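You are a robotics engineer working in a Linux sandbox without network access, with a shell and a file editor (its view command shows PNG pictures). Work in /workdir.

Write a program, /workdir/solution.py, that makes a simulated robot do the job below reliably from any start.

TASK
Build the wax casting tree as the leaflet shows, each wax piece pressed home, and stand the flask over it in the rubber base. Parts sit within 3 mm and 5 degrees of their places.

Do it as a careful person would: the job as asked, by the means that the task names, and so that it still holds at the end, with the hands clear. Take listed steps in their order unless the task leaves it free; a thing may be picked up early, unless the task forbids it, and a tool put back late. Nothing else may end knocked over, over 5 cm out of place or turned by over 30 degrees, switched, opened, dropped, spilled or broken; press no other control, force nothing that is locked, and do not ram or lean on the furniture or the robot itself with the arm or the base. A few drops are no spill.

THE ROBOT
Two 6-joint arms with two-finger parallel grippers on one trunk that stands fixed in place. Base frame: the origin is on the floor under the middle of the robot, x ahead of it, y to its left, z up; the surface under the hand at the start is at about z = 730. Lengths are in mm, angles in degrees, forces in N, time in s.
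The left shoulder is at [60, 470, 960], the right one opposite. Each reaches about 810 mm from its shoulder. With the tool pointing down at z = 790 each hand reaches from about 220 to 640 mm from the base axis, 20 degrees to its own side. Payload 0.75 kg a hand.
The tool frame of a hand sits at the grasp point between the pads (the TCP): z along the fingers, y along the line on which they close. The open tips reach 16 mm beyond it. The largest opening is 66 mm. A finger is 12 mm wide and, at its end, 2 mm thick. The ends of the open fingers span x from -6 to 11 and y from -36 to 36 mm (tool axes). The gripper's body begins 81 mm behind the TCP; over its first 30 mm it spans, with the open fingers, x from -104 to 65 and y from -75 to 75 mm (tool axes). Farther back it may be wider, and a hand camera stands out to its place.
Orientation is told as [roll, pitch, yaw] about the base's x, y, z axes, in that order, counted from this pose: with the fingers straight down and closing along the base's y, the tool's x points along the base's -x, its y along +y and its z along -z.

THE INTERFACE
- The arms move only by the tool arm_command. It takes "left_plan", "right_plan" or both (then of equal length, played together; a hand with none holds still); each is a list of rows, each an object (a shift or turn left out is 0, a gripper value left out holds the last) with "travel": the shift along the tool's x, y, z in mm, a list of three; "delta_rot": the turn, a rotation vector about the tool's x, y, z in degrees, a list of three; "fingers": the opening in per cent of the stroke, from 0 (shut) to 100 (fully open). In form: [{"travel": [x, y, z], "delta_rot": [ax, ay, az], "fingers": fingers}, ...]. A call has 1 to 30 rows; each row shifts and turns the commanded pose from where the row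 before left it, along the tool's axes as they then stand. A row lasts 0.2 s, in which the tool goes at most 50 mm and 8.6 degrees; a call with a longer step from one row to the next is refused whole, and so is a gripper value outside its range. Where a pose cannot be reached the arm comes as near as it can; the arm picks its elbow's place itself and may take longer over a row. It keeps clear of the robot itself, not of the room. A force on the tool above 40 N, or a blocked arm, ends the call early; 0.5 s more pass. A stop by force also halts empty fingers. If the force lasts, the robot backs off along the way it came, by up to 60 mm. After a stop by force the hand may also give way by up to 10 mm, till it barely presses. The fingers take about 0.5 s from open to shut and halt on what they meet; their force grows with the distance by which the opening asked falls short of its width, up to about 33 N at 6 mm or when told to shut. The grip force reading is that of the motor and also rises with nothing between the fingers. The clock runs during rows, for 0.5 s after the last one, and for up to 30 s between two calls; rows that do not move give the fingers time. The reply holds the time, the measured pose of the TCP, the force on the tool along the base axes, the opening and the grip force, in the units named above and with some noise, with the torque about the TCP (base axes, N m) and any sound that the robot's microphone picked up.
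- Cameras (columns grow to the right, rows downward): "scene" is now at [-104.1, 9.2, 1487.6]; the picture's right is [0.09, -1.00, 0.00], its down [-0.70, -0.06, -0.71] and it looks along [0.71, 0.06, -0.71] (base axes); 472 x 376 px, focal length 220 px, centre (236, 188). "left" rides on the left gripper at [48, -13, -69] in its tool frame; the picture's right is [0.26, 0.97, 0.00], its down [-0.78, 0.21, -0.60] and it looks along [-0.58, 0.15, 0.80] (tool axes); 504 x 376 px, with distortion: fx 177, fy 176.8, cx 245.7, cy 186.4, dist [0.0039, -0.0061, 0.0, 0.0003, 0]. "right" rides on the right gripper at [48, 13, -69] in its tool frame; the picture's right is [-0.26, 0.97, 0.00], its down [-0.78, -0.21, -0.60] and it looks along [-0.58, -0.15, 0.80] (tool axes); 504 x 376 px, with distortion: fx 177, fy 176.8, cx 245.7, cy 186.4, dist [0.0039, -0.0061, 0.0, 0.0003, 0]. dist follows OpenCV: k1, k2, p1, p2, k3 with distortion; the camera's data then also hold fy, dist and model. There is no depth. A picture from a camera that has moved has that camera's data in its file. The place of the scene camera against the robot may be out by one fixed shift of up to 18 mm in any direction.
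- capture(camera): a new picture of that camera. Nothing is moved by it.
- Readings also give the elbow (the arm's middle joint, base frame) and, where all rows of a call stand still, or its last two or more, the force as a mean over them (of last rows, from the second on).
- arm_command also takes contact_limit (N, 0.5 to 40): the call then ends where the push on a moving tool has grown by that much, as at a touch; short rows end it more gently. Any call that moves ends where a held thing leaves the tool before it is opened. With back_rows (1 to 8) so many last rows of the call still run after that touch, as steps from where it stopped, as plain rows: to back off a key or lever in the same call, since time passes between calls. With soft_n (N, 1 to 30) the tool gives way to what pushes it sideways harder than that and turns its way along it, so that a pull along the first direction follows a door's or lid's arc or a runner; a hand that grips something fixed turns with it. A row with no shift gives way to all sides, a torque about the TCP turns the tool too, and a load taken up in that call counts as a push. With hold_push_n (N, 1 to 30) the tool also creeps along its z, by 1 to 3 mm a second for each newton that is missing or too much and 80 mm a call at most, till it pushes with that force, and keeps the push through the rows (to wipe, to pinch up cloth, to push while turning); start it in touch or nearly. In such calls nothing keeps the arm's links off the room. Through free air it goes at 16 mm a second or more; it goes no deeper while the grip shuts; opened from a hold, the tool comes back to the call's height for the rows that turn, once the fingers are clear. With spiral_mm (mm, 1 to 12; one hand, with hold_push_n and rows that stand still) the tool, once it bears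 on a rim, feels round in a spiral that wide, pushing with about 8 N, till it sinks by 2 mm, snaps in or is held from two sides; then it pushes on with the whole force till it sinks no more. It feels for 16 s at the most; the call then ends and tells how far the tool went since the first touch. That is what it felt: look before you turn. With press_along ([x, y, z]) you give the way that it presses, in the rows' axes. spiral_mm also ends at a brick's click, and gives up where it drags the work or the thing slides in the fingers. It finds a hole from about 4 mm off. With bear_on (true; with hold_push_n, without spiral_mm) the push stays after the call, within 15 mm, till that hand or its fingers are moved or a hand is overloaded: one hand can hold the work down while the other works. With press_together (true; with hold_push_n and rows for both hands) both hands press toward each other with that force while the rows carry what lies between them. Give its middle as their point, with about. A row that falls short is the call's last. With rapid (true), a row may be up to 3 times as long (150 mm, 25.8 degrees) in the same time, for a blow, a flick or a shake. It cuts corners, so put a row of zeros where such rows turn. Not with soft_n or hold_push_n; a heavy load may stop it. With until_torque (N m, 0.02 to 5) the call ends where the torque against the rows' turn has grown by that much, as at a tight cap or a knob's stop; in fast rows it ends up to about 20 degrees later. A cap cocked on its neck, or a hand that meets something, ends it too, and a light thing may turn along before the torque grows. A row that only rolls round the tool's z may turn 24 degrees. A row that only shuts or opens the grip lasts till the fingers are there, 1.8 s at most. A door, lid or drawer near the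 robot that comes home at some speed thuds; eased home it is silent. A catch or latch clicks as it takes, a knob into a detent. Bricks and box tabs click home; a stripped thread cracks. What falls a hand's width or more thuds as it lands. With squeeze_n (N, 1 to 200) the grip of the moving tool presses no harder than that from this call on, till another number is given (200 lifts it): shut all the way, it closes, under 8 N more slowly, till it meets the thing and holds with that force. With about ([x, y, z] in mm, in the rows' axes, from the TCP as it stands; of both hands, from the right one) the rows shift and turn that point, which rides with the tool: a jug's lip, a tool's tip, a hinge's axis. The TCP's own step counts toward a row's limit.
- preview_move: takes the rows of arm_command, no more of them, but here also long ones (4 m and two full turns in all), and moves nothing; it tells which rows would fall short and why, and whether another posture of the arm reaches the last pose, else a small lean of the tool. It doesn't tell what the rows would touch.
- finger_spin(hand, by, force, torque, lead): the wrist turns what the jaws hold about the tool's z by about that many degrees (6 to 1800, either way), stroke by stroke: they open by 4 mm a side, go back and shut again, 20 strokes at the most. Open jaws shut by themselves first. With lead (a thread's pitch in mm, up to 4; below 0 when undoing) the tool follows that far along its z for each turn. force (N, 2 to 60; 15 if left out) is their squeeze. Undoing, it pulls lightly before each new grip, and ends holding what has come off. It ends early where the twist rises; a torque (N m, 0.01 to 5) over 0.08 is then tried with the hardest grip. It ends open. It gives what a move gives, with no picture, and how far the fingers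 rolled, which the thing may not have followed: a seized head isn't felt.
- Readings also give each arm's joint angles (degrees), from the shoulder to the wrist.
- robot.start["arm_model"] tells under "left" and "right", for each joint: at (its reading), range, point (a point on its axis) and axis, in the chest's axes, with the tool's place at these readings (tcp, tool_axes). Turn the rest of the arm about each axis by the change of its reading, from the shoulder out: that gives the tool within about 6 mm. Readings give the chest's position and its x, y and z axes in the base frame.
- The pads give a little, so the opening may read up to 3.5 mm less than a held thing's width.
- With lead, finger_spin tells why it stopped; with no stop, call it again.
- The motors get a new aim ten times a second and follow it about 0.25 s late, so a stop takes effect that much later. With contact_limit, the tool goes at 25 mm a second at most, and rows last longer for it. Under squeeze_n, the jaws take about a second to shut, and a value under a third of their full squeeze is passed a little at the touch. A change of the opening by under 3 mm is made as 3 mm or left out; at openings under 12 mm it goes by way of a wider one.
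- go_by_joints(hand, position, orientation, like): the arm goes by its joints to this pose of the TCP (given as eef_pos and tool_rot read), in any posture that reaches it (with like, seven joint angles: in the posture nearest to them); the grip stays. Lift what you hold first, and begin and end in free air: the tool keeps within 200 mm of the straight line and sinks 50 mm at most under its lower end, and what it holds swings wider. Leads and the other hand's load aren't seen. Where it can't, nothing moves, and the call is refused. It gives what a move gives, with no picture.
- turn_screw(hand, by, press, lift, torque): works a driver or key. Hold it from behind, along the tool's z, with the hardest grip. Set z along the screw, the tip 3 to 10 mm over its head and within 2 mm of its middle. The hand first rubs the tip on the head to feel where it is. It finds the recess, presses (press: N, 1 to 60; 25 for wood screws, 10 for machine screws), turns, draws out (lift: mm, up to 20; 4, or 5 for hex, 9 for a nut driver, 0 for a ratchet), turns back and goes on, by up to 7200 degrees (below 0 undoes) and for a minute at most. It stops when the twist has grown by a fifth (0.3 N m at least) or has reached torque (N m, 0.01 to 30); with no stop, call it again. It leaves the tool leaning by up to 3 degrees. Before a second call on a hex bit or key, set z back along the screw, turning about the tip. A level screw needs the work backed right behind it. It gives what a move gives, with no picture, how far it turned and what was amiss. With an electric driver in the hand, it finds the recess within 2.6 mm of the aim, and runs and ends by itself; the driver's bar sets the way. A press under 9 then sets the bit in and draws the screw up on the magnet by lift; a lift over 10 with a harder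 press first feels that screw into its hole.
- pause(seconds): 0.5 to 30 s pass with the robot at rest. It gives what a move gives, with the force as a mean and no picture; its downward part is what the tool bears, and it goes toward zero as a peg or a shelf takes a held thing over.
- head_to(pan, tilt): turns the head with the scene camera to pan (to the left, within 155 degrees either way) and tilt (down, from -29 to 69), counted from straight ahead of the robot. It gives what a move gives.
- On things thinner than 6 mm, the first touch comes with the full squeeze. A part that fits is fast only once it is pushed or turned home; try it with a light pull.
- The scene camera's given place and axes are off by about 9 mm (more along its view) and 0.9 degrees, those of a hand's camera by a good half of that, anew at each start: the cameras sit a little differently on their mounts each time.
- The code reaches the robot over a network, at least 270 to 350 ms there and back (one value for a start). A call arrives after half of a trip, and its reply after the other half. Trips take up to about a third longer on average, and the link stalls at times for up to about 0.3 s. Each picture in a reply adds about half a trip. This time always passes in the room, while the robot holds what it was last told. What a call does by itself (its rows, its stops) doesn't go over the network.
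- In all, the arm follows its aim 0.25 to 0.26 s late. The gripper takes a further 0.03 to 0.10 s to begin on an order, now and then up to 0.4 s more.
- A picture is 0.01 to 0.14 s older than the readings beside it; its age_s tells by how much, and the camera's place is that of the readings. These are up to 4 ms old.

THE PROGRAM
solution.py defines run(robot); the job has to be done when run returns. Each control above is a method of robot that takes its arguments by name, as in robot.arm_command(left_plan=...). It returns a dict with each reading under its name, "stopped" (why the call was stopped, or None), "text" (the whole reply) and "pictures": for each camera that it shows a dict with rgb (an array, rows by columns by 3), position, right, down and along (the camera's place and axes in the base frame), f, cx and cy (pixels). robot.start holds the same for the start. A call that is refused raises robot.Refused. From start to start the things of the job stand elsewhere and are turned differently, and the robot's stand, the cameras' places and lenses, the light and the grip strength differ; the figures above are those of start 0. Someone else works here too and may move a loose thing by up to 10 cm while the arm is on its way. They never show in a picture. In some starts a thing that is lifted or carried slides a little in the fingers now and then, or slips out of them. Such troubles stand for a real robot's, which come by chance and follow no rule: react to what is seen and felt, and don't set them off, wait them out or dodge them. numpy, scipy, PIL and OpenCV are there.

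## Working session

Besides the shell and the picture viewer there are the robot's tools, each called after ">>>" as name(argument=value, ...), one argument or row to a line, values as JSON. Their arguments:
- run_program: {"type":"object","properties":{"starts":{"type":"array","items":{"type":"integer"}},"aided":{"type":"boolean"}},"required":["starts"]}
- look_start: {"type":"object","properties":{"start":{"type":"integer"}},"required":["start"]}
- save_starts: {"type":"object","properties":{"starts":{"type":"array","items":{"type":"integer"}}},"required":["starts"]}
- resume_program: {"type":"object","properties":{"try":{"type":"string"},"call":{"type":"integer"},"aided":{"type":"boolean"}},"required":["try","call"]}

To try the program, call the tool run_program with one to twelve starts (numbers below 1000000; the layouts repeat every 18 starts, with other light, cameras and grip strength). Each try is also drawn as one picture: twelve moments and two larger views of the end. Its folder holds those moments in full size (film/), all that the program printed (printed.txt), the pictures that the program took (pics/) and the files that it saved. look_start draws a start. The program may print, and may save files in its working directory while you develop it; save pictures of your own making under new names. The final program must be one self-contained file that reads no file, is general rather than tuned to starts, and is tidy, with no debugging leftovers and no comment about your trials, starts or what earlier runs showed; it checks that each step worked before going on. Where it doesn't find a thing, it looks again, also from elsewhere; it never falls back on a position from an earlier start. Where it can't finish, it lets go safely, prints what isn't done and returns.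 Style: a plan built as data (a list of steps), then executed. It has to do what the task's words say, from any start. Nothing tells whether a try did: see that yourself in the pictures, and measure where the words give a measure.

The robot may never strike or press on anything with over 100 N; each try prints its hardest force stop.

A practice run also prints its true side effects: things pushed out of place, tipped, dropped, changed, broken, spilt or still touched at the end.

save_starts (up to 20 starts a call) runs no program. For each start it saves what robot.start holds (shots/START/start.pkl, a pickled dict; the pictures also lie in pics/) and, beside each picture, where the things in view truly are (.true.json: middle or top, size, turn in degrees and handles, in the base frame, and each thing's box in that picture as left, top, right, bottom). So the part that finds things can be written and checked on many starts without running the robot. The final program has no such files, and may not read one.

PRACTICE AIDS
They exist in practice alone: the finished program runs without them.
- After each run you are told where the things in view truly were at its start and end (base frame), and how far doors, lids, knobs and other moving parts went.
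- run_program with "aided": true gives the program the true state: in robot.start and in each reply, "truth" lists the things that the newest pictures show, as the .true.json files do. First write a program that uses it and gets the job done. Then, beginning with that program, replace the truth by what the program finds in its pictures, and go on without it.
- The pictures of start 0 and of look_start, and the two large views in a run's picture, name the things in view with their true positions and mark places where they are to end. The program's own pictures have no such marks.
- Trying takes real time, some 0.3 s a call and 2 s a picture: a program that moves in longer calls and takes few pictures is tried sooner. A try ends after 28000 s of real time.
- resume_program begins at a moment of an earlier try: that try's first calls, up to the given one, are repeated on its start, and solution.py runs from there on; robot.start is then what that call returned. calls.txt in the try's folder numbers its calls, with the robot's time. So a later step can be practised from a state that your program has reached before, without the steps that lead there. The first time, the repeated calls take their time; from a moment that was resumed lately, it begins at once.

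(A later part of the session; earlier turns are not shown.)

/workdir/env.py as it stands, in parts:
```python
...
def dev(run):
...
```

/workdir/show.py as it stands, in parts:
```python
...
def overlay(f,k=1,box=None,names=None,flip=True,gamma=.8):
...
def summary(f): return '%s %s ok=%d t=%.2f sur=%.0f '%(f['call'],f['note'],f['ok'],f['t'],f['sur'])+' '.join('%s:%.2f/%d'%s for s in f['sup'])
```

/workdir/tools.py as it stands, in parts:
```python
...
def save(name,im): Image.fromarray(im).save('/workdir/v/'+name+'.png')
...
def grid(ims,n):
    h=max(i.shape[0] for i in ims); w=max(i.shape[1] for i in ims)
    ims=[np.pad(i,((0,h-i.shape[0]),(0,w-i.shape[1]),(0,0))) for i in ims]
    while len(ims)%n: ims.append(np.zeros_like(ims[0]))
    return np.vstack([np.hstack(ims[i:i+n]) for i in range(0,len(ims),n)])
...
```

```bash
cd /workdir && cat src/f_* src/h_* && cat xk.py xt.py dev.py env.py show.py tools.py
```

```text
# --------------------------------------------------------------------------------------- world

class Lost(Trouble):
    """A thing has to be sought anew."""

    def __init__(self, body, how="is not where it was"):
        super().__init__(f"the {body.name} {how}")
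        self.body = body


class World:
    """The robot and what it knows of the things on the table."""

    def __init__(self, robot):
        self.robot, self.belief, self.rng = robot, Belief(), np.random.default_rng(0)
        self.left, self.right = self.arms = [Arm(self, name) for name in ("left", "right")]
        self.board = self.body("board", None, np.eye(4), spread(1, 1))
        self.base = self.body("base", self.board, np.eye(4), spread((0.6, 0.6, 0.1), (0.1, 0.1, 0.4)))
        self.stock = {name: [self.body(name, self.board, shift(x, y, RACK_TOP - PEG), spread(0.2, (0.5, 0.5, 0.3)))
                             for x, y in holes] for name, holes in RACKS.items()}
        self.stock |= {name: [self.body(name, self.board, np.eye(4), spread(1, 1))] for name in LOOSE}
        self.red, self.green, self.flask = (self.stock[name][0] for name in LOOSE)
        self.things, self.fixtures, self.sounds = [], [self.body("platform", None, np.eye(4))], []
        self.head = self.builder = None

    def body(self, name, parent, T, sigma=None):
        return Body(self.belief, name, SHAPES[name], parent, T, sigma)

    def ask(self, control, **arguments):
        """Calls the robot and takes in the readings and sounds of its reply."""
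        try:
            reply = getattr(self.robot, control)(**arguments)
        except self.robot.Refused as reason:
            raise Trouble(f"{control} was refused: {reason}") from None
        if reply.get("heard"):
            self.sounds.append(reply["heard"])
        for arm in self.arms:
            if arm.name + "_eef_pos" in reply:
                arm.read(reply)
        return reply

    def other(self, arm):
        return self.right if arm is self.left else self.left

    def scene(self, eye=None):
        parts = [part for arm in self.arms for part in arm.parts if arm is not eye or part not in arm.links]
        return self.things + self.fixtures + parts

    def fit(self, view, eye=None, needed=()):
        """Fits all known things to a picture, and counts how often a thing was missed in its place."""
        found = view.fit(self.things, self.scene(eye), self.rng, needed)
        for body in self.things:
            if found and body.samples > 60 and not 0.15 < body.support < 0.3:
                body.misses = body.misses + 1 if body.support < 0.2 else 0
        return found
# -------------------------------------------------------------------------------------- search

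BOARD_HEIGHT = 739.0
WORK_AREA = np.array([[-235, -390], [170, 325]])


class Snapshot:
    """A picture tied to the board, with all that was known to be in it; used to find a lost thing."""

    def __init__(self, world, view, lost):
        self.view, self.camera = view, inverse(world.board.world()) @ view.camera.world()
        self.eye = self.camera[:3, 3]
        self.scene = [body for body in world.scene() if body is not lost and body.name != "link"]
        self.poses = [inverse(world.board.world()) @ body.world() for body in self.scene]
        bare = box(range(-170, 140, 15), range(-320, 330, 15), [0])
        pixels = self.pixels(bare)
        bare = pixels[view.inside(pixels) & (self.hits(bare)[1] == BOARD)]
        self.tint = np.median(view.at(view.look(0), bare), axis=0) if len(bare) else np.zeros(3)

    def pixels(self, points):
        return self.view.pixels(carry(inverse(self.camera), points))

    def hits(self, points):
        return first_hits(self.scene, self.poses, self.eye, unit(points - self.eye))

    def stain(self, points, material):
        """How surely the picture has the colour of a wax at each point, from 0 to 1."""
        pixels, colour = self.pixels(points), LOOKS[material, :2]
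        change = (self.view.at(self.view.look(0), pixels) - self.tint)[:, :2]
        return np.clip((change @ colour / (colour @ colour) - 0.3) / 0.3, 0, 1) * self.view.inside(pixels, 1)

    def spot_wax(self, shape, rejected):
        """Where the largest unexplained patch of a wax part's colour lies."""
        xs, ys = [np.arange(low, high, 2.5) for low, high in WORK_AREA.T]
        points = box(xs, ys, [0.4 * shape.radius])
        stain = self.stain(points, shape.material[0])
        marked = np.flatnonzero(stain)
        stain[marked] *= np.isin(self.hits(points[marked])[1], (TABLE, BOARD, WOOD, RUBBER, STEEL))
        for body, T in zip(self.scene, self.poses):
            if body.shape.material[0] == shape.material[0]:
                aside = np.cross(unit(points[marked] - self.eye), carry(T, body.shape.middle) - self.eye)
                stain[marked] *= np.linalg.norm(aside, axis=1) > body.shape.radius
        for place in rejected:
            stain *= np.linalg.norm(points - place, axis=1) > 30
        density = cv2.GaussianBlur(stain.reshape(len(xs), len(ys)), (0, 0), shape.radius / 6).ravel()
        return points[density.argmax()] if density.max() > 0.04 else None

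    def spot_flask(self, area, rejected):
        """The pose within an area at which the flask's holes and its dark mouth best match the picture."""
        holes = np.array([hole for hole in FLASK_HOLES if abs(wrap(hole[0])) < 40], float)
        places = box(*[np.arange(low, high, 3.0) for low, high in area.T], [0])
        places[(places[:, 0] < -200) | (places[:, 1] < -350), 2] = -9
        for place in rejected:
            places = places[np.linalg.norm((places - place)[:, :2], axis=1) > 15]
        facing = np.arctan2(*(self.eye - places).T[1::-1]) / DEG
        light, scores, yaws = self.view.look(0)[..., 2].copy(), [], np.arange(-15, 15, 5)
        rings = np.array([np.c_[circle(radius, 12)[1:], np.full(12, FLASK_HEIGHT)] for radius in (52, 34)])
        around, mouth = self.view.at(light, self.pixels(places[:, None] + rings[:, None]))
        darkness = np.clip(around - mouth, -0.05, 0.12).mean(1)
        for yaw in yaws:
            angles = (facing[:, None] + yaw + holes[:, 0] + np.reshape([0, -15, 15], (3, 1, 1))) * DEG
            wall = np.stack([np.cos(angles), np.sin(angles), 0 * angles], -1) * FLASK_RADIUS + holes[:, 1:] * EZ
            pixels = self.pixels(places[:, None] + wall)
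            hole, left, right = self.view.at(light, pixels)
            depth = np.minimum(left, right) - hole - np.abs(left - right) / 2
            scores.append((np.clip(depth, -0.03, 0.08) * self.view.inside(pixels).all(0)).mean(1) + 0.3 * darkness)
        i, j = np.unravel_index(np.argmax(scores), np.shape(scores))
        return shift(*places[j]) @ spin(facing[j] + yaws[i]) if scores[i][j] > 0.025 else None

    def spot(self, body, rejected):
        """Roughly where the middle of a lost thing is, on the board; None if it is not to be seen."""
        if body.name != "flask":
            return self.spot_wax(body.shape, rejected)
        T = self.spot_flask(WORK_AREA, rejected)
        return None if T is None else carry(T, body.shape.middle)


def match_silhouettes(snapshots, shape, middle, rng):
    """The pose near a place at which a wax part best covers its colour in all the snapshots."""
    cell, cells = shape.radius / 13, 48
    filling = shape.filling(0.75 * cell)
    centroid, screens = filling.mean(0), []
    for shot in snapshots:
        along = unit(middle - shot.eye)
        across = unit(np.cross(along, EZ))
        axes, far = np.array([across, np.cross(along, across), along]), np.linalg.norm(middle - shot.eye)
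        points = middle + box(*[(np.arange(cells) + 0.5 - cells / 2) * cell] * 2, [0]) @ axes
        distance, material, _ = shot.hits(points)
        free = (distance > far - 15) & (material != shape.material[0]) & shot.view.inside(shot.pixels(points))
        screens.append((axes, far, ((shot.stain(points, shape.material[0]) - 0.4) * free).astype(np.float32)))

    def cover(turns, shifts):
        total = 0
        for axes, far, worth in screens:
            seen = ((axes @ turns.as_matrix()) @ (filling - centroid).T + (shifts @ axes.T)[..., None]).astype(np.float32)
            i, j = np.clip(seen[:, :2] * (far / cell) / (far + seen[:, 2:]) + cells / 2, 0, cells - 1).astype(int).swapaxes(0, 1)
            covered = np.zeros((len(shifts), cells * cells), np.float32)
            np.put_along_axis(covered, i * cells + j, 1, axis=1)
            total = total + covered @ worth
        return total

    grid = box(*[(np.arange(cells) + 0.5 - cells / 2) * cell] * 2)
    centres = [np.maximum(worth, 1e-6) @ grid[:, :2] / np.maximum(worth, 1e-6).sum() for _, _, worth in screens]
    offset = np.linalg.lstsq(np.vstack([axes[:2] for axes, _, _ in screens]), np.concatenate(centres), rcond=0.1)[0]
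    tilts = np.r_[np.zeros(200), rng.uniform(0, 60, 1000), np.arccos(rng.uniform(-1, 0.5, 1800)) / DEG]
    turns = Rotation.from_euler("ZYZ", np.c_[rng.uniform(0, 360, 3000), tilts, rng.uniform(0, 360, 3000)], degrees=True)
    shifts = np.tile(offset, (len(tilts), 1))
    scores = cover(turns, shifts)
    best = np.concatenate([group[np.argsort(-scores[group])[:12]] for group in np.split(np.arange(3000), [200, 1200])])
    for keep, size in zip((36, 24, 12, 8, 4, 3, 2, 1), (1, 0.8, 0.6, 0.5, 0.4, 0.3, 0.2, 0.2)):
        pick = np.repeat(best, 700 // len(best)).reshape(len(best), -1)
        jitter = rng.standard_normal((*pick.shape, 6)) * spread(1.3 * cell, 8) * size
        jitter[:, 0] = 0
        jitter = jitter.reshape(-1, 6)
        turns, shifts = Rotation.from_rotvec(jitter[:, 3:]) * turns[pick.ravel()], shifts[pick.ravel()] + jitter[:, :3]
        scores = cover(turns, shifts)
        best = scores.reshape(pick.shape).argmax(1) + np.arange(len(pick)) * pick.shape[1]
        best = best[np.argsort(-scores[best])[:keep]]
    return pose(turns[best[0]].as_matrix(), middle + shifts[best[0]]) @ shift(*-centroid)


def overview(world):
    """A picture of the scene camera with both arms out of its way."""
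    clear_hands(world)
    return View(world.ask("capture", camera="scene")["pictures"]["scene"], world.head)


def behold(world, arm, place, radius, distance, direction):
    """Fits a picture of a place on the board, taken as nearly as may be from a given direction."""
    points = carry(world.board.world(), place + radius * np.array([EX, -EX, EY, -EY]) + 0.5 * radius * EZ)
    wanted = points.mean(0) + distance * unit(direction)
    cost = lambda eyes: np.linalg.norm(eyes - wanted, axis=1) / distance
    if not watch(world, arm, points, (0.7 * distance, 1.6 * distance), cost, safe_height(world)):
        return None
    view = arm.view()
    world.fit(view, arm)
    return view


def nearest_free_arm(world, place):
    point = carry(world.board.world(), place)
    return min((arm for arm in world.arms if not arm.held), key=lambda arm: np.linalg.norm(arm.kinematics.shoulder - point))


def safe_height(world):
    """How low a searching hand may go: above all things whose place is unknown."""
    return world.board.position[2] + (GREEN_TOP + 2 if world.flask in world.things else FLASK_HEIGHT)


def inspect(world, body, place):
    """Looks closely at a place and enters the lost thing if it is there."""
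    arm, radius, shots = nearest_free_arm(world, place), body.shape.radius, []
    toward = arm.kinematics.shoulder - carry(world.board.world(), place)
    for side in (0,) if body is world.flask else (-50, 50):
        direction = carry(spin(side), unit(toward * [1, 1, 0])) + EZ
        view = behold(world, arm, place, min(radius, 40), 70 + 2 * radius, direction)
        if view:
            shots.append(Snapshot(world, view, body))
    if not shots:
        return False
    if body is world.flask:
        T, sigma = shots[-1].spot_flask(place[:2] + [[-25], [25]], []), spread((3, 3, 2), (0.7, 0.7, 4))
    else:
        T, sigma = match_silhouettes(shots, body.shape, place, world.rng), spread(2, 4)
    if T is None:
        return False
    body.reset(world.board, T, np.zeros(6))
    for _ in range(2):
        body.loosen(sigma, shift(*body.shape.middle))
        shots[-1].view.fit([body], world.scene(arm) + [body], world.rng, [body])
    if body.support < body.least + 0.04 or carry(body.T, body.shape.corners)[:, 2].min() < -14:
        return False
    world.things.append(body)
    body.misses = 0
    return True


def lookouts(world, body):
    """Snapshots in which to seek a lost thing: from the head, then from the hands over each quarter."""
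    view = overview(world)
    world.fit(view)
    yield Snapshot(world, view, body)
    quarters = box((-110, 50), (-260, -80, 80, 240), [50])
    for place in quarters[np.argsort(cdist(quarters, [body.T[:3, 3]])[:, 0])]:
        arm = nearest_free_arm(world, place)
        view = behold(world, arm, place, 30, 230, carry(spin(world.rng.uniform(120, 240)), [1, 0, 2]))
        if view:
            yield Snapshot(world, view, body)


def find(world, body):
    """Seeks a loose thing from scratch."""
    clear_hands(world)
    world.things = [thing for thing in world.things if thing is not body]
    for _ in range(2):
        rejected = []
        for shot in lookouts(world, body):
            place = shot.spot(body, rejected)
            if place is not None:
                if inspect(world, body, place):
                    return
                rejected.append(place)
    raise Trouble(f"the {body.name} is nowhere to be seen")


def find_board(world):
    """Finds the board with the base and the racked pieces, then checks it with both hand cameras."""
    kit = [world.board, world.base] + [piece for name in RACKS for piece in world.stock[name]]
    furniture = [world.body(name, world.board, np.eye(4)) for name in ("table", "leaflet")]
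    poses = np.array([shift(x, y, BOARD_HEIGHT) @ spin(yaw)
                      for x, y, yaw in box(range(340, 680, 7), range(-300, 240, 7), (-8, -4, 0, 4, 8))])
    for pan, tilt in ((0, 52), (-12, 46), (12, 58)):
        world.ask("head_to", pan=pan, tilt=tilt)
        picture = world.ask("capture", camera="scene")["pictures"]["scene"]
        world.head = Frame(world.belief, None, picture_pose(picture), spread((10, 10, 16), 0.8))
        view = overview(world)
        world.board.T = poses[len(poses) // 2]
        best = poses[view.scan(world.board, kit, kit + furniture, poses).argmax()]
        world.board.reset(None, best, spread((25, 25, 4), (0.1, 0.1, 2)))
        if view.fit(kit, kit + furniture, world.rng, [world.board]):
            break
    else:
        raise Trouble("the board is nowhere to be seen")
    world.things, world.fixtures = kit, world.fixtures + furniture
    for arm, place, direction in ((world.left, (-20, 150, 50), (-1, 0.3, 1.8)), (world.left, (-20, 80, 50), (0, 1, 1.5)),
                                  (world.right, (-30, -60, 50), (-1, -0.6, 1.8))):
        behold(world, arm, np.array(place), 30, 260, np.array(direction))

# shared experiment helpers (development only)
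import os, pickle, types
def log(*a):
    with open('trace.txt','a') as f: print('[%d %.0fs]'%(ncall(),DEV.get('t',0)),*a,file=f)
def ncall(): return len(DEV['log'])-1+DEV.get('base',0)
def rel(a,T):
    x=untwist(inverse(T)@a.world());x[3:]/=DEG;return x.round(1)
def _named():
    g=globals();d={'class:'+k:v for k,v in g.items() if isinstance(v,(type,types.FunctionType)) and v.__module__==World.__module__}
    d.update({'shape:'+k:v for k,v in SHAPES.items()});d.update({'f%d'%i:v for i,v in enumerate(FINGERS+FINGER_COVERS+[HOUSING,LINK])});d['PARKED']=PARKED;return d
def stash(W):
    ids={id(v):k for k,v in _named().items()};ids[id(W.robot)]='robot'
    class P(pickle.Pickler):
        def persistent_id(s,o): return ids.get(id(o))
    with open('st_%d.pkl'%ncall(),'wb') as f: P(f).dump((W,DEV['plan'],DEV['step']))
    log('STASH')
def unstash(robot,path):
    d={**_named(),'robot':robot}
    class U(pickle.Unpickler):
        def persistent_load(s,k): return d[k]
    return U(open(path,'rb')).load()
def hook(name,f,owner=None):
    if owner: o=getattr(owner,name);setattr(owner,name,lambda *a,**k:f(o,*a,**k))
    else: o=globals()[name];globals()[name]=lambda *a,**k:f(o,*a,**k)
# tracing (development only)
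RESUME=None
START=int(os.getcwd().split('start')[-1].split('_')[0]) if 'start' in os.getcwd() else -1
FLASK_ONLY=()
def _plan(o,W):
    p=o(W)
    if START in FLASK_ONLY: p=p[:2]+p[-2:]
    DEV['plan']=p;DEV['W']=W
    return [(w,(lambda W,*a,i=i,f=f:_step(i,f,W,*a)),a) for i,(w,f,a) in enumerate(p)]
def _step(i,f,W,*a):
    DEV['step']=i;log('=== step',i,DEV['plan'][i][0],'cpu %.0f'%_tm.process_time())
    if 0<i<4 or i>7: stash(W)
    return f(W,*a)
hook('make_plan',_plan)
def _pick(o,W,m):
    g=m.grip;log('PICK',m.arm.name,m.body.name,'at',carry(inverse(W.board.world()),m.body.position).round(1),'tilt %.0f askew %d'%(angle_between(-g.hold[:3,2],EZ),g.askew),'to',m.seat.T[:3,3],'relay' if m.seat.parent is W.board else '','EDGE' if g.width>15 else '','LOW' if g.low else '','cpu %.0f'%_tm.process_time())
    DEV['m']=m;o(W,m);log(' held: gap %.1f slip'%m.arm.gap,_slip(m.arm),'F',m.arm.force.round(0))
def _slip(arm):
    b=arm.held;g=arm.move.grip;x=untwist(inverse(inverse(g.hold)@g.frame)@b.T@g.frame);x[3:]/=DEG;return x.round(1)
hook('pick',_pick)
def _shut(o,arm,body,grip):
    x=untwist(inverse(body.world()@grip.take)@arm.tool.world());x[3:]/=DEG
    try: o(arm,body,grip)
    finally: log(' shut: off',x.round(1),'gap %.1f'%arm.gap,'F',arm.force.round(0))
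hook('shut_on',_shut)
def _at(arm):
    m=DEV['m'];return rel(m.body,m.seat.world()@spin(m.turn))
def _study(o,W,arm,eyes,*a):
    DEV['note']='study';n=len(DEV['fits'])
    try: o(W,arm,eyes,*a)
    finally:
        b=DEV['m'].body;log('  study',''.join(str(int(f['ok'])) for f in DEV['fits'][n:]),'sup %.2f/%d f%.2f'%(b.support,b.samples,b.footing),'at',_at(arm),'sd',b.doubt(DEV['m'].seat.parent)[:3].round(2),'slip',_slip(arm) if arm.held else '')
hook('study',_study)
def _obs(o,W,arm,seat):
    ok=o(W,arm,seat);log('  observer',ok,carry(inverse(seat.world()),W.other(arm).camera.position).round(0),'own',carry(inverse(seat.world()),arm.camera.position).round(0));return ok
hook('post_observer',_obs)
def _tr(arm):
    if arm.held:
        m=DEV['m'];u=unit((m.seat.world()[:3,3]-arm.kinematics.shoulder)*[1,1,0]);d=m.body.position-m.seat.world()[:3,3]
        DEV.setdefault('tr',[]).append('(%.1f %.1f|%.1f|%.0f)'%(d@u,d@np.cross(EZ,u),_at(arm)[2],arm.force[2]))
def _flush(): t=' '.join(DEV.get('tr',[]));DEV['tr']=[];return t
def _nudge(o,arm,*a): o(arm,*a);_tr(arm)
hook('nudge',_nudge,Arm)
def _press(o,arm,g,p,f,sway=0): o(arm,g,p,f,sway);DEV.setdefault('tr',[]).append('%d%s:'%(f,'~' if sway else ''));_tr(arm)
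hook('press',_press,Arm)
def _lower(o,W,m,*a):
    r=None
    try: r=o(W,m,*a);return r
    finally: log('  lower',r,_flush())
hook('lower',_lower)
def _dip(o,W,m,e):
    _tr(m.arm);DEV['dip']=True
    try: return o(W,m,e)
    finally: DEV['dip']=False;log('  dip',_flush())
hook('hook_in',_dip)
def _slide(o,arm,*a,**k):
    o(arm,*a,**k)
    if DEV.get('dip'): _tr(arm);DEV['tr'].append('%.1f°'%np.hypot(*_at(arm)[3:5]))
hook('slide',_slide,Arm)
def _enter(o,m):
    r=None
    try: r=o(m);return r
    finally: log('  enter',r,_flush(),DEV['W'].sounds)
hook('enter',_enter)
def _push(o,W,m):
    try: o(W,m)
    finally: log('  push',_flush(),W.sounds)
hook('press_home',_push)
def _release(o,W,m):
    try: o(W,m)
    finally: log(' released',m.body.name,'at',rel(m.body,m.seat.world()),'sup %.2f/%d'%(m.body.support,m.body.samples),'base',rel(W.base,W.board.world()))
    stash(W)
hook('release',_release)
def _inspect(o,W,b,place):
    DEV['note']='inspect';r=o(W,b,place);log(' inspect',b.name,np.round(place),r,rel(b,W.board.world()),'world',b.middle.round(1),'sup %.2f/%d'%(b.support,b.samples));return r
hook('inspect',_inspect)
def _confirm(o,W,arm,b):
    DEV['note']='confirm';T=b.world()
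    try: o(W,arm,b)
    finally: log('  confirm',b.name,'sup %.2f/%d'%(b.support,b.samples),'moved',rel(b,T))
hook('confirm',_confirm)
def _init(o,s,*a): o(s,*a);log('  TROUBLE',a[0] if a else '')
Trouble.__init__=lambda s,*a:_init(Exception.__init__,s,*a)
_job=run
def run(robot):
    if not RESUME: return _job(robot)
    DEV['base']=int(RESUME.split('_')[-1][:-4]);W,DEV['plan'],first=unstash(robot,RESUME);DEV['W']=W
    for i,(w,f,a) in list(enumerate(DEV['plan']))[first:]:
        _step(i,f,W,*a)

# ---- development wrapper (never part of the final program)
import pickle as _pk, traceback as _tb, time as _tm
np.set_printoptions(suppress=True,precision=2,linewidth=160)
DEV={'log':[],'fits':[],'note':''}
class _Tap:
    def __init__(s,r): s._r=r;s.start=r.start;s.Refused=r.Refused;DEV['log'].append(('start',{},r.start))
    def __getattr__(s,n):
        def f(**k):
            o=getattr(s._r,n)(**k);DEV['log'].append((n,k,o));DEV['t']=o.get('time_s',DEV.get('t',0))
            if o.get('truth'): DEV['truth']=o['truth']
            if n=='arm_command':
                ex=[l for l in o['text'].split('\n') if l and not l.startswith(('left_','right_','time','chest','head','right joints allow','left joints allow','stops so'))]
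                if ex or o['stopped']: print('  ! call',len(DEV['log'])-1,o['stopped'],ex)
            return o
        return f
_fit=View.fit
def _fit2(s,wanted,scene,rng,needed=()):
    t=_tm.process_time();ok=_fit(s,wanted,scene,rng,needed);t=_tm.process_time()-t
    pts=[]
    for o in s.outlines(wanted,scene):
        P,m,_=s.linearize(o,inverse(s.camera.world())@o.body.world());e,w=s.edges(P,m,o.contrast,1.5);pts.append((o.body.name,P.astype(np.float32),(w*(np.abs(e)<1)).astype(np.float16)))
    call=max([i for i,l in enumerate(DEV['log']) if any(p['rgb'] is s.rgb for p in l[2].get('pictures',{}).values())],default=-1)
    DEV['fits'].append(dict(call=call,rgb=s.rgb,ok=ok,pts=pts,note=DEV['note'],t=t,sur=getattr(s,'surprise',0),cam=s.camera.world(),sup=[(b.name,round(float(b.support),2),int(b.samples)) for b in wanted if b.samples],poses=[(b.name,b.world()) for b in scene]))
    return ok
View.fit=_fit2
_run=run
def run(robot):
    try: _run(_Tap(robot))
    except Exception: print(_tb.format_exc()[-1500:])
    rgb=[];ids={}
    class P(_pk.Pickler):
        def persistent_id(s,o):
            if isinstance(o,np.ndarray) and o.dtype==np.uint8 and o.ndim==3:
                if id(o) not in ids: ids[id(o)]=len(rgb);rgb.append(o)
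                return ids[id(o)]
    with open('dev.pkl','wb') as f: P(f).dump({k:DEV[k] for k in ('log','fits')})
    for i in range(0,len(rgb),60): np.savez('rgb_%d.npz'%(i//60),*rgb[i:i+60])
import glob,pickle,sys,time
exec(''.join(open(f).read() for f in sorted(glob.glob('/workdir/src/*.py'))))
from tools import up,save,grid,plot,rot,rd
np.set_printoptions(suppress=True,precision=2,linewidth=160)
def dev(run):
    path=(glob.glob(f'/workdir/runs/{run}/dev.pkl') or glob.glob(f'/workdir/runs/{run}*/dev.pkl'))[0];Z={};C={}
    class U(pickle.Unpickler):
        def persistent_load(s,i):
            if i not in C:
                if i//60 not in Z: Z[i//60]=np.load(path[:-7]+'rgb_%d.npz'%(i//60))
                C[i]=Z[i//60]['arr_%d'%(i%60)]
            return C[i]
    return U(open(path,'rb')).load()
def toolpose(r,h): return pose(Rotation.from_euler('xyz',r[h+'_tool_rot'],degrees=True).as_matrix()@TOOL_DOWN,r[h+'_eef_pos'])
def series(D,h):
    S=D['log'][0][2];K=Kinematics(S['arm_model'][h],np.array(S['chest position']));C=toolpose(S,h);out=[]
    for i,(n,k,r) in enumerate(D['log']):
        if n!='arm_command' or h+'_plan' not in k: continue
        for row in k[h+'_plan']: C=C@twist(np.r_[np.round(row.get('travel',[0]*3),1),np.radians(row.get('delta_rot',[0]*3))])
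        raw=np.array(r[h+'_joint angles'])[JOINTS];q=K.polish(raw,toolpose(r,h));c=K.polish(K.solve(C)[0],C)
        T,P,A=K.chain(q);tau=np.cross(A,T[:3,3]-P)@r[h+'_force']/1000+A@r[h+'_torque']
        if r['stopped']: C=toolpose(r,h)
        out.append(dict(i=i,t=r['time_s'],raw=raw,q=q,c=c,tau=tau,F=np.array(r[h+'_force']),p=T[:3,3]))
    return {k:np.array([o[k] for o in out]) for k in out[0]}
def series2(D,h):
    S=D['log'][0][2];K=Kinematics(S['arm_model'][h],np.array(S['chest position']));C=toolpose(S,h);out=[]
    for i,(n,k,r) in enumerate(D['log']):
        if h+'_eef_pos' not in r: continue
        for row in k.get(h+'_plan',[]): C=C@twist(np.r_[np.round(row.get('travel',[0]*3),1),np.radians(row.get('delta_rot',[0]*3))])
        raw=np.array(r[h+'_joint angles'])[JOINTS];q=K.polish(raw,toolpose(r,h));c=K.polish(K.solve(C)[0],C)
        T,P,A=K.chain(q);F=np.array(r.get(h+'_mean force',r[h+'_force']));M=np.array(r[h+'_torque']);Jv=np.cross(A,P[4]-P)/1000
        if r.get('stopped'): C=toolpose(r,h)
        out.append(dict(i=i,t=r['time_s'],raw=raw,q=q,c=c,tau=Jv@F+A@M,F=F,M=M,p=T[:3,3],Jv=Jv,A=A))
    return {k:np.array([o[k] for o in out]) for k in out[0]}
_x=open('/workdir/xk_old.py').read();exec(_x[_x.index('def _named'):_x.index('def spiral')])
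class Rb: pass
SURV={1:2444,3:2019,4:2149,10:1827,17:2026}
def survey(s): return unstash(Rb(),'survey_%d'%SURV[s])
from env import *
def overlay(f,k=1,box=None,names=None,flip=True,gamma=.8):
    im=(255*(f['rgb']/255)**gamma).astype(np.uint8);im=cv2.resize(im,None,fx=k,fy=k,interpolation=cv2.INTER_CUBIC)
    for n,P,w in f['pts']:
        if names is not None and n not in names: continue
        for p,x in zip(P,w): cv2.circle(im,tuple(np.round(((p+.5)*k-.5)*8).astype(int).tolist()),4 if k<2 else 6,(0,255,255) if x>.4 else (255,0,255),-1,cv2.LINE_AA,3)
    if box is not None:
        im=np.pad(im,((600,600),(600,600),(0,0)));b=(np.array(box)*k+600).astype(int);im=im[b[1]:b[3],b[0]:b[2]]
    im=rot(im) if flip and f['rgb'].shape[1]>480 else np.ascontiguousarray(im)
    cv2.putText(im,'%s %s %s'%(f['call'],f['note'],'' if f['ok'] else 'FAIL'),(4,14),0,.45,(255,255,255))
    return im
def around(f,name,k=3,r=60,**kw):
    P=[p for n,p,w in f['pts'] if n==name];c=max(P,key=len).mean(0) if P else np.array([246,215])
    return overlay(f,k,np.r_[c-r,c+r].round(),**kw)
def summary(f): return '%s %s ok=%d t=%.2f sur=%.0f '%(f['call'],f['note'],f['ok'],f['t'],f['sur'])+' '.join('%s:%.2f/%d'%s for s in f['sup'])
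import pickle, json, numpy as np, cv2
from PIL import Image
def load(s): return pickle.load(open(f'/workdir/shots/{s}/start.pkl','rb'))
def truth(s):
    return json.load(open(f'/workdir/shots/{s}/pics/000_scene.true.json'))['things']
def up(im,k,box=None):
    if box: im=im[box[1]:box[3],box[0]:box[2]]
    return cv2.resize(im,None,fx=k,fy=k,interpolation=cv2.INTER_CUBIC)
def save(name,im): Image.fromarray(im).save('/workdir/v/'+name+'.png')
def rot(im): return np.ascontiguousarray(im[::-1,::-1])
def rd(p): return np.array(Image.open(p).convert('RGB'))
def grid(ims,n):
    h=max(i.shape[0] for i in ims); w=max(i.shape[1] for i in ims)
    ims=[np.pad(i,((0,h-i.shape[0]),(0,w-i.shape[1]),(0,0))) for i in ims]
    while len(ims)%n: ims.append(np.zeros_like(ims[0]))
    return np.vstack([np.hstack(ims[i:i+n]) for i in range(0,len(ims),n)])
def plot(series,w=500,h=260,title='',line=True):
    im=np.full((h,w,3),255,np.uint8)
    X=np.concatenate([s[0] for s in series]);Y=np.concatenate([s[1] for s in series])
    x0,x1,y0,y1=X.min(),X.max()+1e-9,Y.min(),Y.max()+1e-9
    f=lambda x,y:(int(45+(x-x0)/(x1-x0)*(w-55)),int(h-20-(y-y0)/(y1-y0)*(h-40)))
    for y in np.linspace(y0,y1,5):
        cv2.line(im,f(x0,y),f(x1,y),(225,225,225));cv2.putText(im,'%.2f'%y,(0,f(x0,y)[1]),0,.38,(0,0,0))
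    for x in np.linspace(x0,x1,5): cv2.putText(im,'%.1f'%x,(f(x,y0)[0]-15,h-5),0,.38,(0,0,0))
    for s,c in zip(series,[(220,0,0),(0,0,220),(0,150,0),(200,0,200),(0,160,160),(160,120,0)]*5):
        P=[f(x,y) for x,y in zip(*s)]
        for p in P: cv2.circle(im,p,2,c,-1)
        if line:
            for a,b in zip(P,P[1:]): cv2.line(im,a,b,c)
    cv2.putText(im,title,(50,12),0,.45,(0,0,0))
    return im
```

```bash
cd /workdir && export OMP_NUM_THREADS=1 OPENBLAS_NUM_THREADS=1; head -40 runs/034_start45/trace.txt; cat > t80.py <<'E'
from show import *
D=dev('034_start45')
for f in D['fits'][:22]: print(summary(f))
ims=[overlay(f) for f in D['fits'][:9]]
save('a',grid(ims,3))
E
python3 t80.py
```

```text
[0 0s] === step 0 find the board cpu 2
[11 30s] === step 1 find the tiers and the flask cpu 7
[11 30s] STASH
[16 45s]  inspect flask [  -1. -240.   70.] True [  -4.4 -234.7   -0.6   -2.2    3.1 -149.9] world [ 466.8 -317.1  812.4] sup 0.71/170
[22 66s]  inspect green [-140.  -32.   13.] False [-117.2  -48.6   37.2 -128.7    4.8  122.6] world [ 322.  -125.7  777.9] sup 0.11/259
[29 86s]  inspect green [-165.   -2.   13.] False [-174.4  -42.9   25.5    1.    81.3   -8.3] world [ 320.1 -127.4  771.5] sup 0.12/186
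[45 136s]  inspect green [-145.  -68.   13.] False [-144.4  -37.8   64.4  127.6  117.5  -16.6] world [ 319.8 -124.   781.3] sup 0.17/240
[54 170s]  inspect green [-140.  -32.   13.] True [-149.9  -31.4    3.     0.     2.3  -92.4] world [ 316.2 -112.4  771. ] sup 0.78/326
[62 199s]  inspect red [-150. -280.   13.] True [-156.4 -302.2   43.6  -32.   104.2   84.3] world [ 311.9 -360.5  782.9] sup 0.44/343
[62 199s] === step 2 press the red tier into the base cpu 37
[62 199s] STASH
[62 199s] PICK right red at [-156.4 -302.2   43.6] tilt 45 askew 0 to [ 0.  0. 13.]    cpu 37
[65 212s]   TROUBLE the red is not where it was
[65 212s]   confirm red sup 0.28/194 moved [0. 0. 0. 0. 0. 0.]
[72 240s]  inspect red [-150. -280.   13.] True [-161.1 -298.4   42.   -61.8 -116.6 -111.3] world [ 310.2 -358.4  779.1] sup 0.47/286
[72 240s]   TROUBLE the red cannot be taken to its place
[79 271s]  inspect green [-140.  -32.   13.] False [-118.3  -43.1   33.1  -57.   -69.6   72.5] world [ 321.1 -126.4  777. ] sup 0.14/242
[85 292s]  inspect green [-168.   -5.   13.] False [-133.   -47.4   -9.5    2.5   -0.9  -93.3] world [ 331.7 -128.3  757.9] sup 0.10/276
[98 332s]  inspect green [-140.   35.   13.] False [-169.2   22.5  -50.5    9.5   35.   -69.9] world [305.9 -68.7 712.6] sup 0.00/0
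[108 370s]  inspect green [-160.  -68.   13.] False [-116.8  -42.1   38.5   22.8  -92.7   -3.8] world [ 322.5 -127.8  776.5] sup 0.17/237
[118 406s]  inspect green [-140.  -32.   13.] False [-144.2  -45.3   -5.8   -0.2    0.4  177.6] world [ 321.1 -125.5  761.3] sup 0.05/370
[125 430s]  inspect green [-155.    0.   13.] False [-139.1  -49.5  -10.7   -6.8    4.5  -96.4] world [ 329.3 -129.5  756.2] sup 0.10/221
[133 460s]  inspect green [-142.  -72.   13.] True [-146.7  -37.4    3.2   -6.5   -8.4  -92.1] world [ 318.  -113.9  770.1] sup 0.45/139
[141 488s]  inspect red [-150. -280.   13.] True [-148.5 -266.7    5.1    6.7    1.6  -54.4] world [ 313.  -350.2  768.1] sup 0.56/384
[141 488s] PICK right red at [-148.5 -266.7    5.1] tilt 35 askew 0 to [ 0.  0. 13.]    cpu 86
[144 505s]   TROUBLE the red is not where it was
[144 505s]   confirm red sup 0.02/345 moved [0. 0. 0. 0. 0. 0.]
[151 532s]  inspect red [-150. -280.   13.] False [-147.6 -260.8   43.4   72.2   97.4  -90.7] world [ 309.2 -363.2  779.2] sup 0.17/346
[159 560s]  inspect red [-152. -245.   13.] False [-164.4 -270.7    7.7   50.7  -10.2   79.8] world [ 306.1 -365.7  763.6] sup 0.13/378
[181 632s]  inspect red [-150. -280.   13.] True [-150.1 -265.7    5.     3.3   -8.9  124.4] world [ 312.3 -349.2  767.8] sup 0.56/396
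[181 632s] PICK right red at [-150.1 -265.7    5. ] tilt 35 askew 0 to [ 0.  0. 13.]    cpu 108
[184 648s]   TROUBLE the red is not where it was
[184 648s]   confirm red sup 0.03/349 moved [0. 0. 0. 0. 0. 0.]
[191 674s]  inspect green [-140.  -32.   13.] True [-150.4  -31.5    2.8    2.4   -0.2   87.6] world [ 316.1 -112.7  769.6] sup 0.78/285
[198 700s]  inspect red [-150. -280.   13.] False [-179.8 -270.6   38.5   50.2  100.3   -5.9] world [ 300.8 -361.7  770.2] sup 0.12/214
[205 731s]  inspect red [-175. -255.   13.] False [-179.9 -277.    30.2   88.4   25.7   63.4] world [ 301.4 -370.1  771.9] sup 0.11/279
[228 805s]  inspect red [-150. -280.   13.] False [-164.3 -286.8   11.7    4.5    4.   -52.4] world [ 299.4 -369.6  774.9] sup 0.35/387
[236 836s]  inspect red [-150. -242.   13.] False [-176.3 -278.4   28.9   89.5   41.    68.8] world [ 308.  -367.1  769.3] sup 0.30/248
[250 879s]   TROUBLE the red is nowhere to be seen
[255 896s]  inspect flask [  -1. -237.   70.] True [   1.5 -234.7    0.5   -0.1    2.4 -150.5] world [ 466.1 -319.4  810. ] sup 0.64/161
0  ok=1 t=0.12 sur=0 finger:0.77/74 finger:0.83/71
0  ok=1 t=0.10 sur=0 finger:0.86/75 finger:0.95/71
5  ok=1 t=0.40 sur=0 board:0.80/254 base:0.75/26 ring:0.48/18 ring:0.68/16 ring:0.66/15 ring:0.53/19 leaf:0.78/22 leaf:0.58/19 leaf:0.76/19 leaf:0.59/23 fan:0.63/16
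7  ok=1 t=0.52 sur=0 board:0.64/404 base:0.82/34 ring:0.52/67 ring:0.66/63 ring:0.67/76 ring:0.63/64 leaf:0.78/45 leaf:0.80/47 leaf:0.78/49 fan:0.85/47
9  ok=1 t=0.26 sur=0 board:0.74/285 base:0.85/56 leaf:0.93/29 leaf:0.92/84 leaf:0.78/78 fan:0.82/60
11  ok=1 t=0.35 sur=0 board:0.54/289 base:0.86/63 leaf:0.73/40 leaf:0.87/44 leaf:0.70/43 fan:0.89/41
14  ok=1 t=0.19 sur=0 board:0.80/255 base:0.75/23 ring:0.54/18 ring:0.68/16 ring:0.60/15 ring:0.58/18 leaf:0.82/22 leaf:0.63/19 leaf:0.64/22 leaf:0.67/23 fan:0.55/12
16 inspect ok=1 t=0.12 sur=0 board:0.34/162
16 inspect ok=1 t=0.28 sur=0 flask:0.73/167
16 inspect ok=1 t=0.26 sur=0 flask:0.71/170
18 inspect ok=1 t=0.35 sur=0 board:0.81/244 base:0.73/27 ring:0.54/19 ring:0.71/18 ring:0.59/20 ring:0.49/19 leaf:0.81/22 leaf:0.61/19 leaf:0.82/18 leaf:0.61/21 fan:0.58/16 flask:0.36/69
20 inspect ok=1 t=0.39 sur=0 board:0.16/224 base:0.01/28 ring:0.03/21 ring:0.31/51 ring:0.29/62 ring:0.48/87 leaf:0.26/30 leaf:0.79/34 leaf:0.47/40 leaf:0.07/40 fan:0.09/36
22 inspect ok=1 t=0.35 sur=0 board:0.10/262 base:0.10/60 ring:0.00/26 ring:0.13/16 ring:0.01/23 ring:0.12/37 leaf:0.27/33 leaf:0.33/36 leaf:0.36/39 leaf:0.07/49 fan:0.10/35
22 inspect ok=0 t=0.11 sur=0 green:0.11/266
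22 inspect ok=0 t=0.11 sur=0 green:0.11/259
24 inspect ok=1 t=0.25 sur=0 board:0.73/255 base:0.58/60 ring:0.80/43 ring:0.76/48 ring:0.67/50 ring:0.52/43 leaf:0.71/37 leaf:0.75/36 leaf:0.56/16
26 inspect ok=1 t=0.25 sur=0 board:0.18/244 base:0.05/23 ring:0.14/57 ring:0.33/65 ring:0.51/82 ring:0.31/102 leaf:0.02/29 leaf:0.74/33 leaf:0.20/40 leaf:0.09/38 fan:0.14/34
29 inspect ok=1 t=0.17 sur=0 board:0.05/124 base:0.00/25 ring:0.04/27
29 inspect ok=0 t=0.11 sur=0 green:0.13/188
29 inspect ok=0 t=0.09 sur=0 green:0.12/186
31 inspect ok=1 t=0.32 sur=0 board:0.61/218 ring:0.77/44 ring:0.65/57 ring:0.80/55 ring:0.67/57 leaf:0.78/39 leaf:0.80/45 leaf:0.84/44 fan:0.82/42
33 inspect ok=1 t=0.20 sur=0 board:0.47/281 base:0.88/78 ring:0.72/41 leaf:0.78/22 leaf:0.72/53 leaf:0.79/53 fan:0.66/46
```

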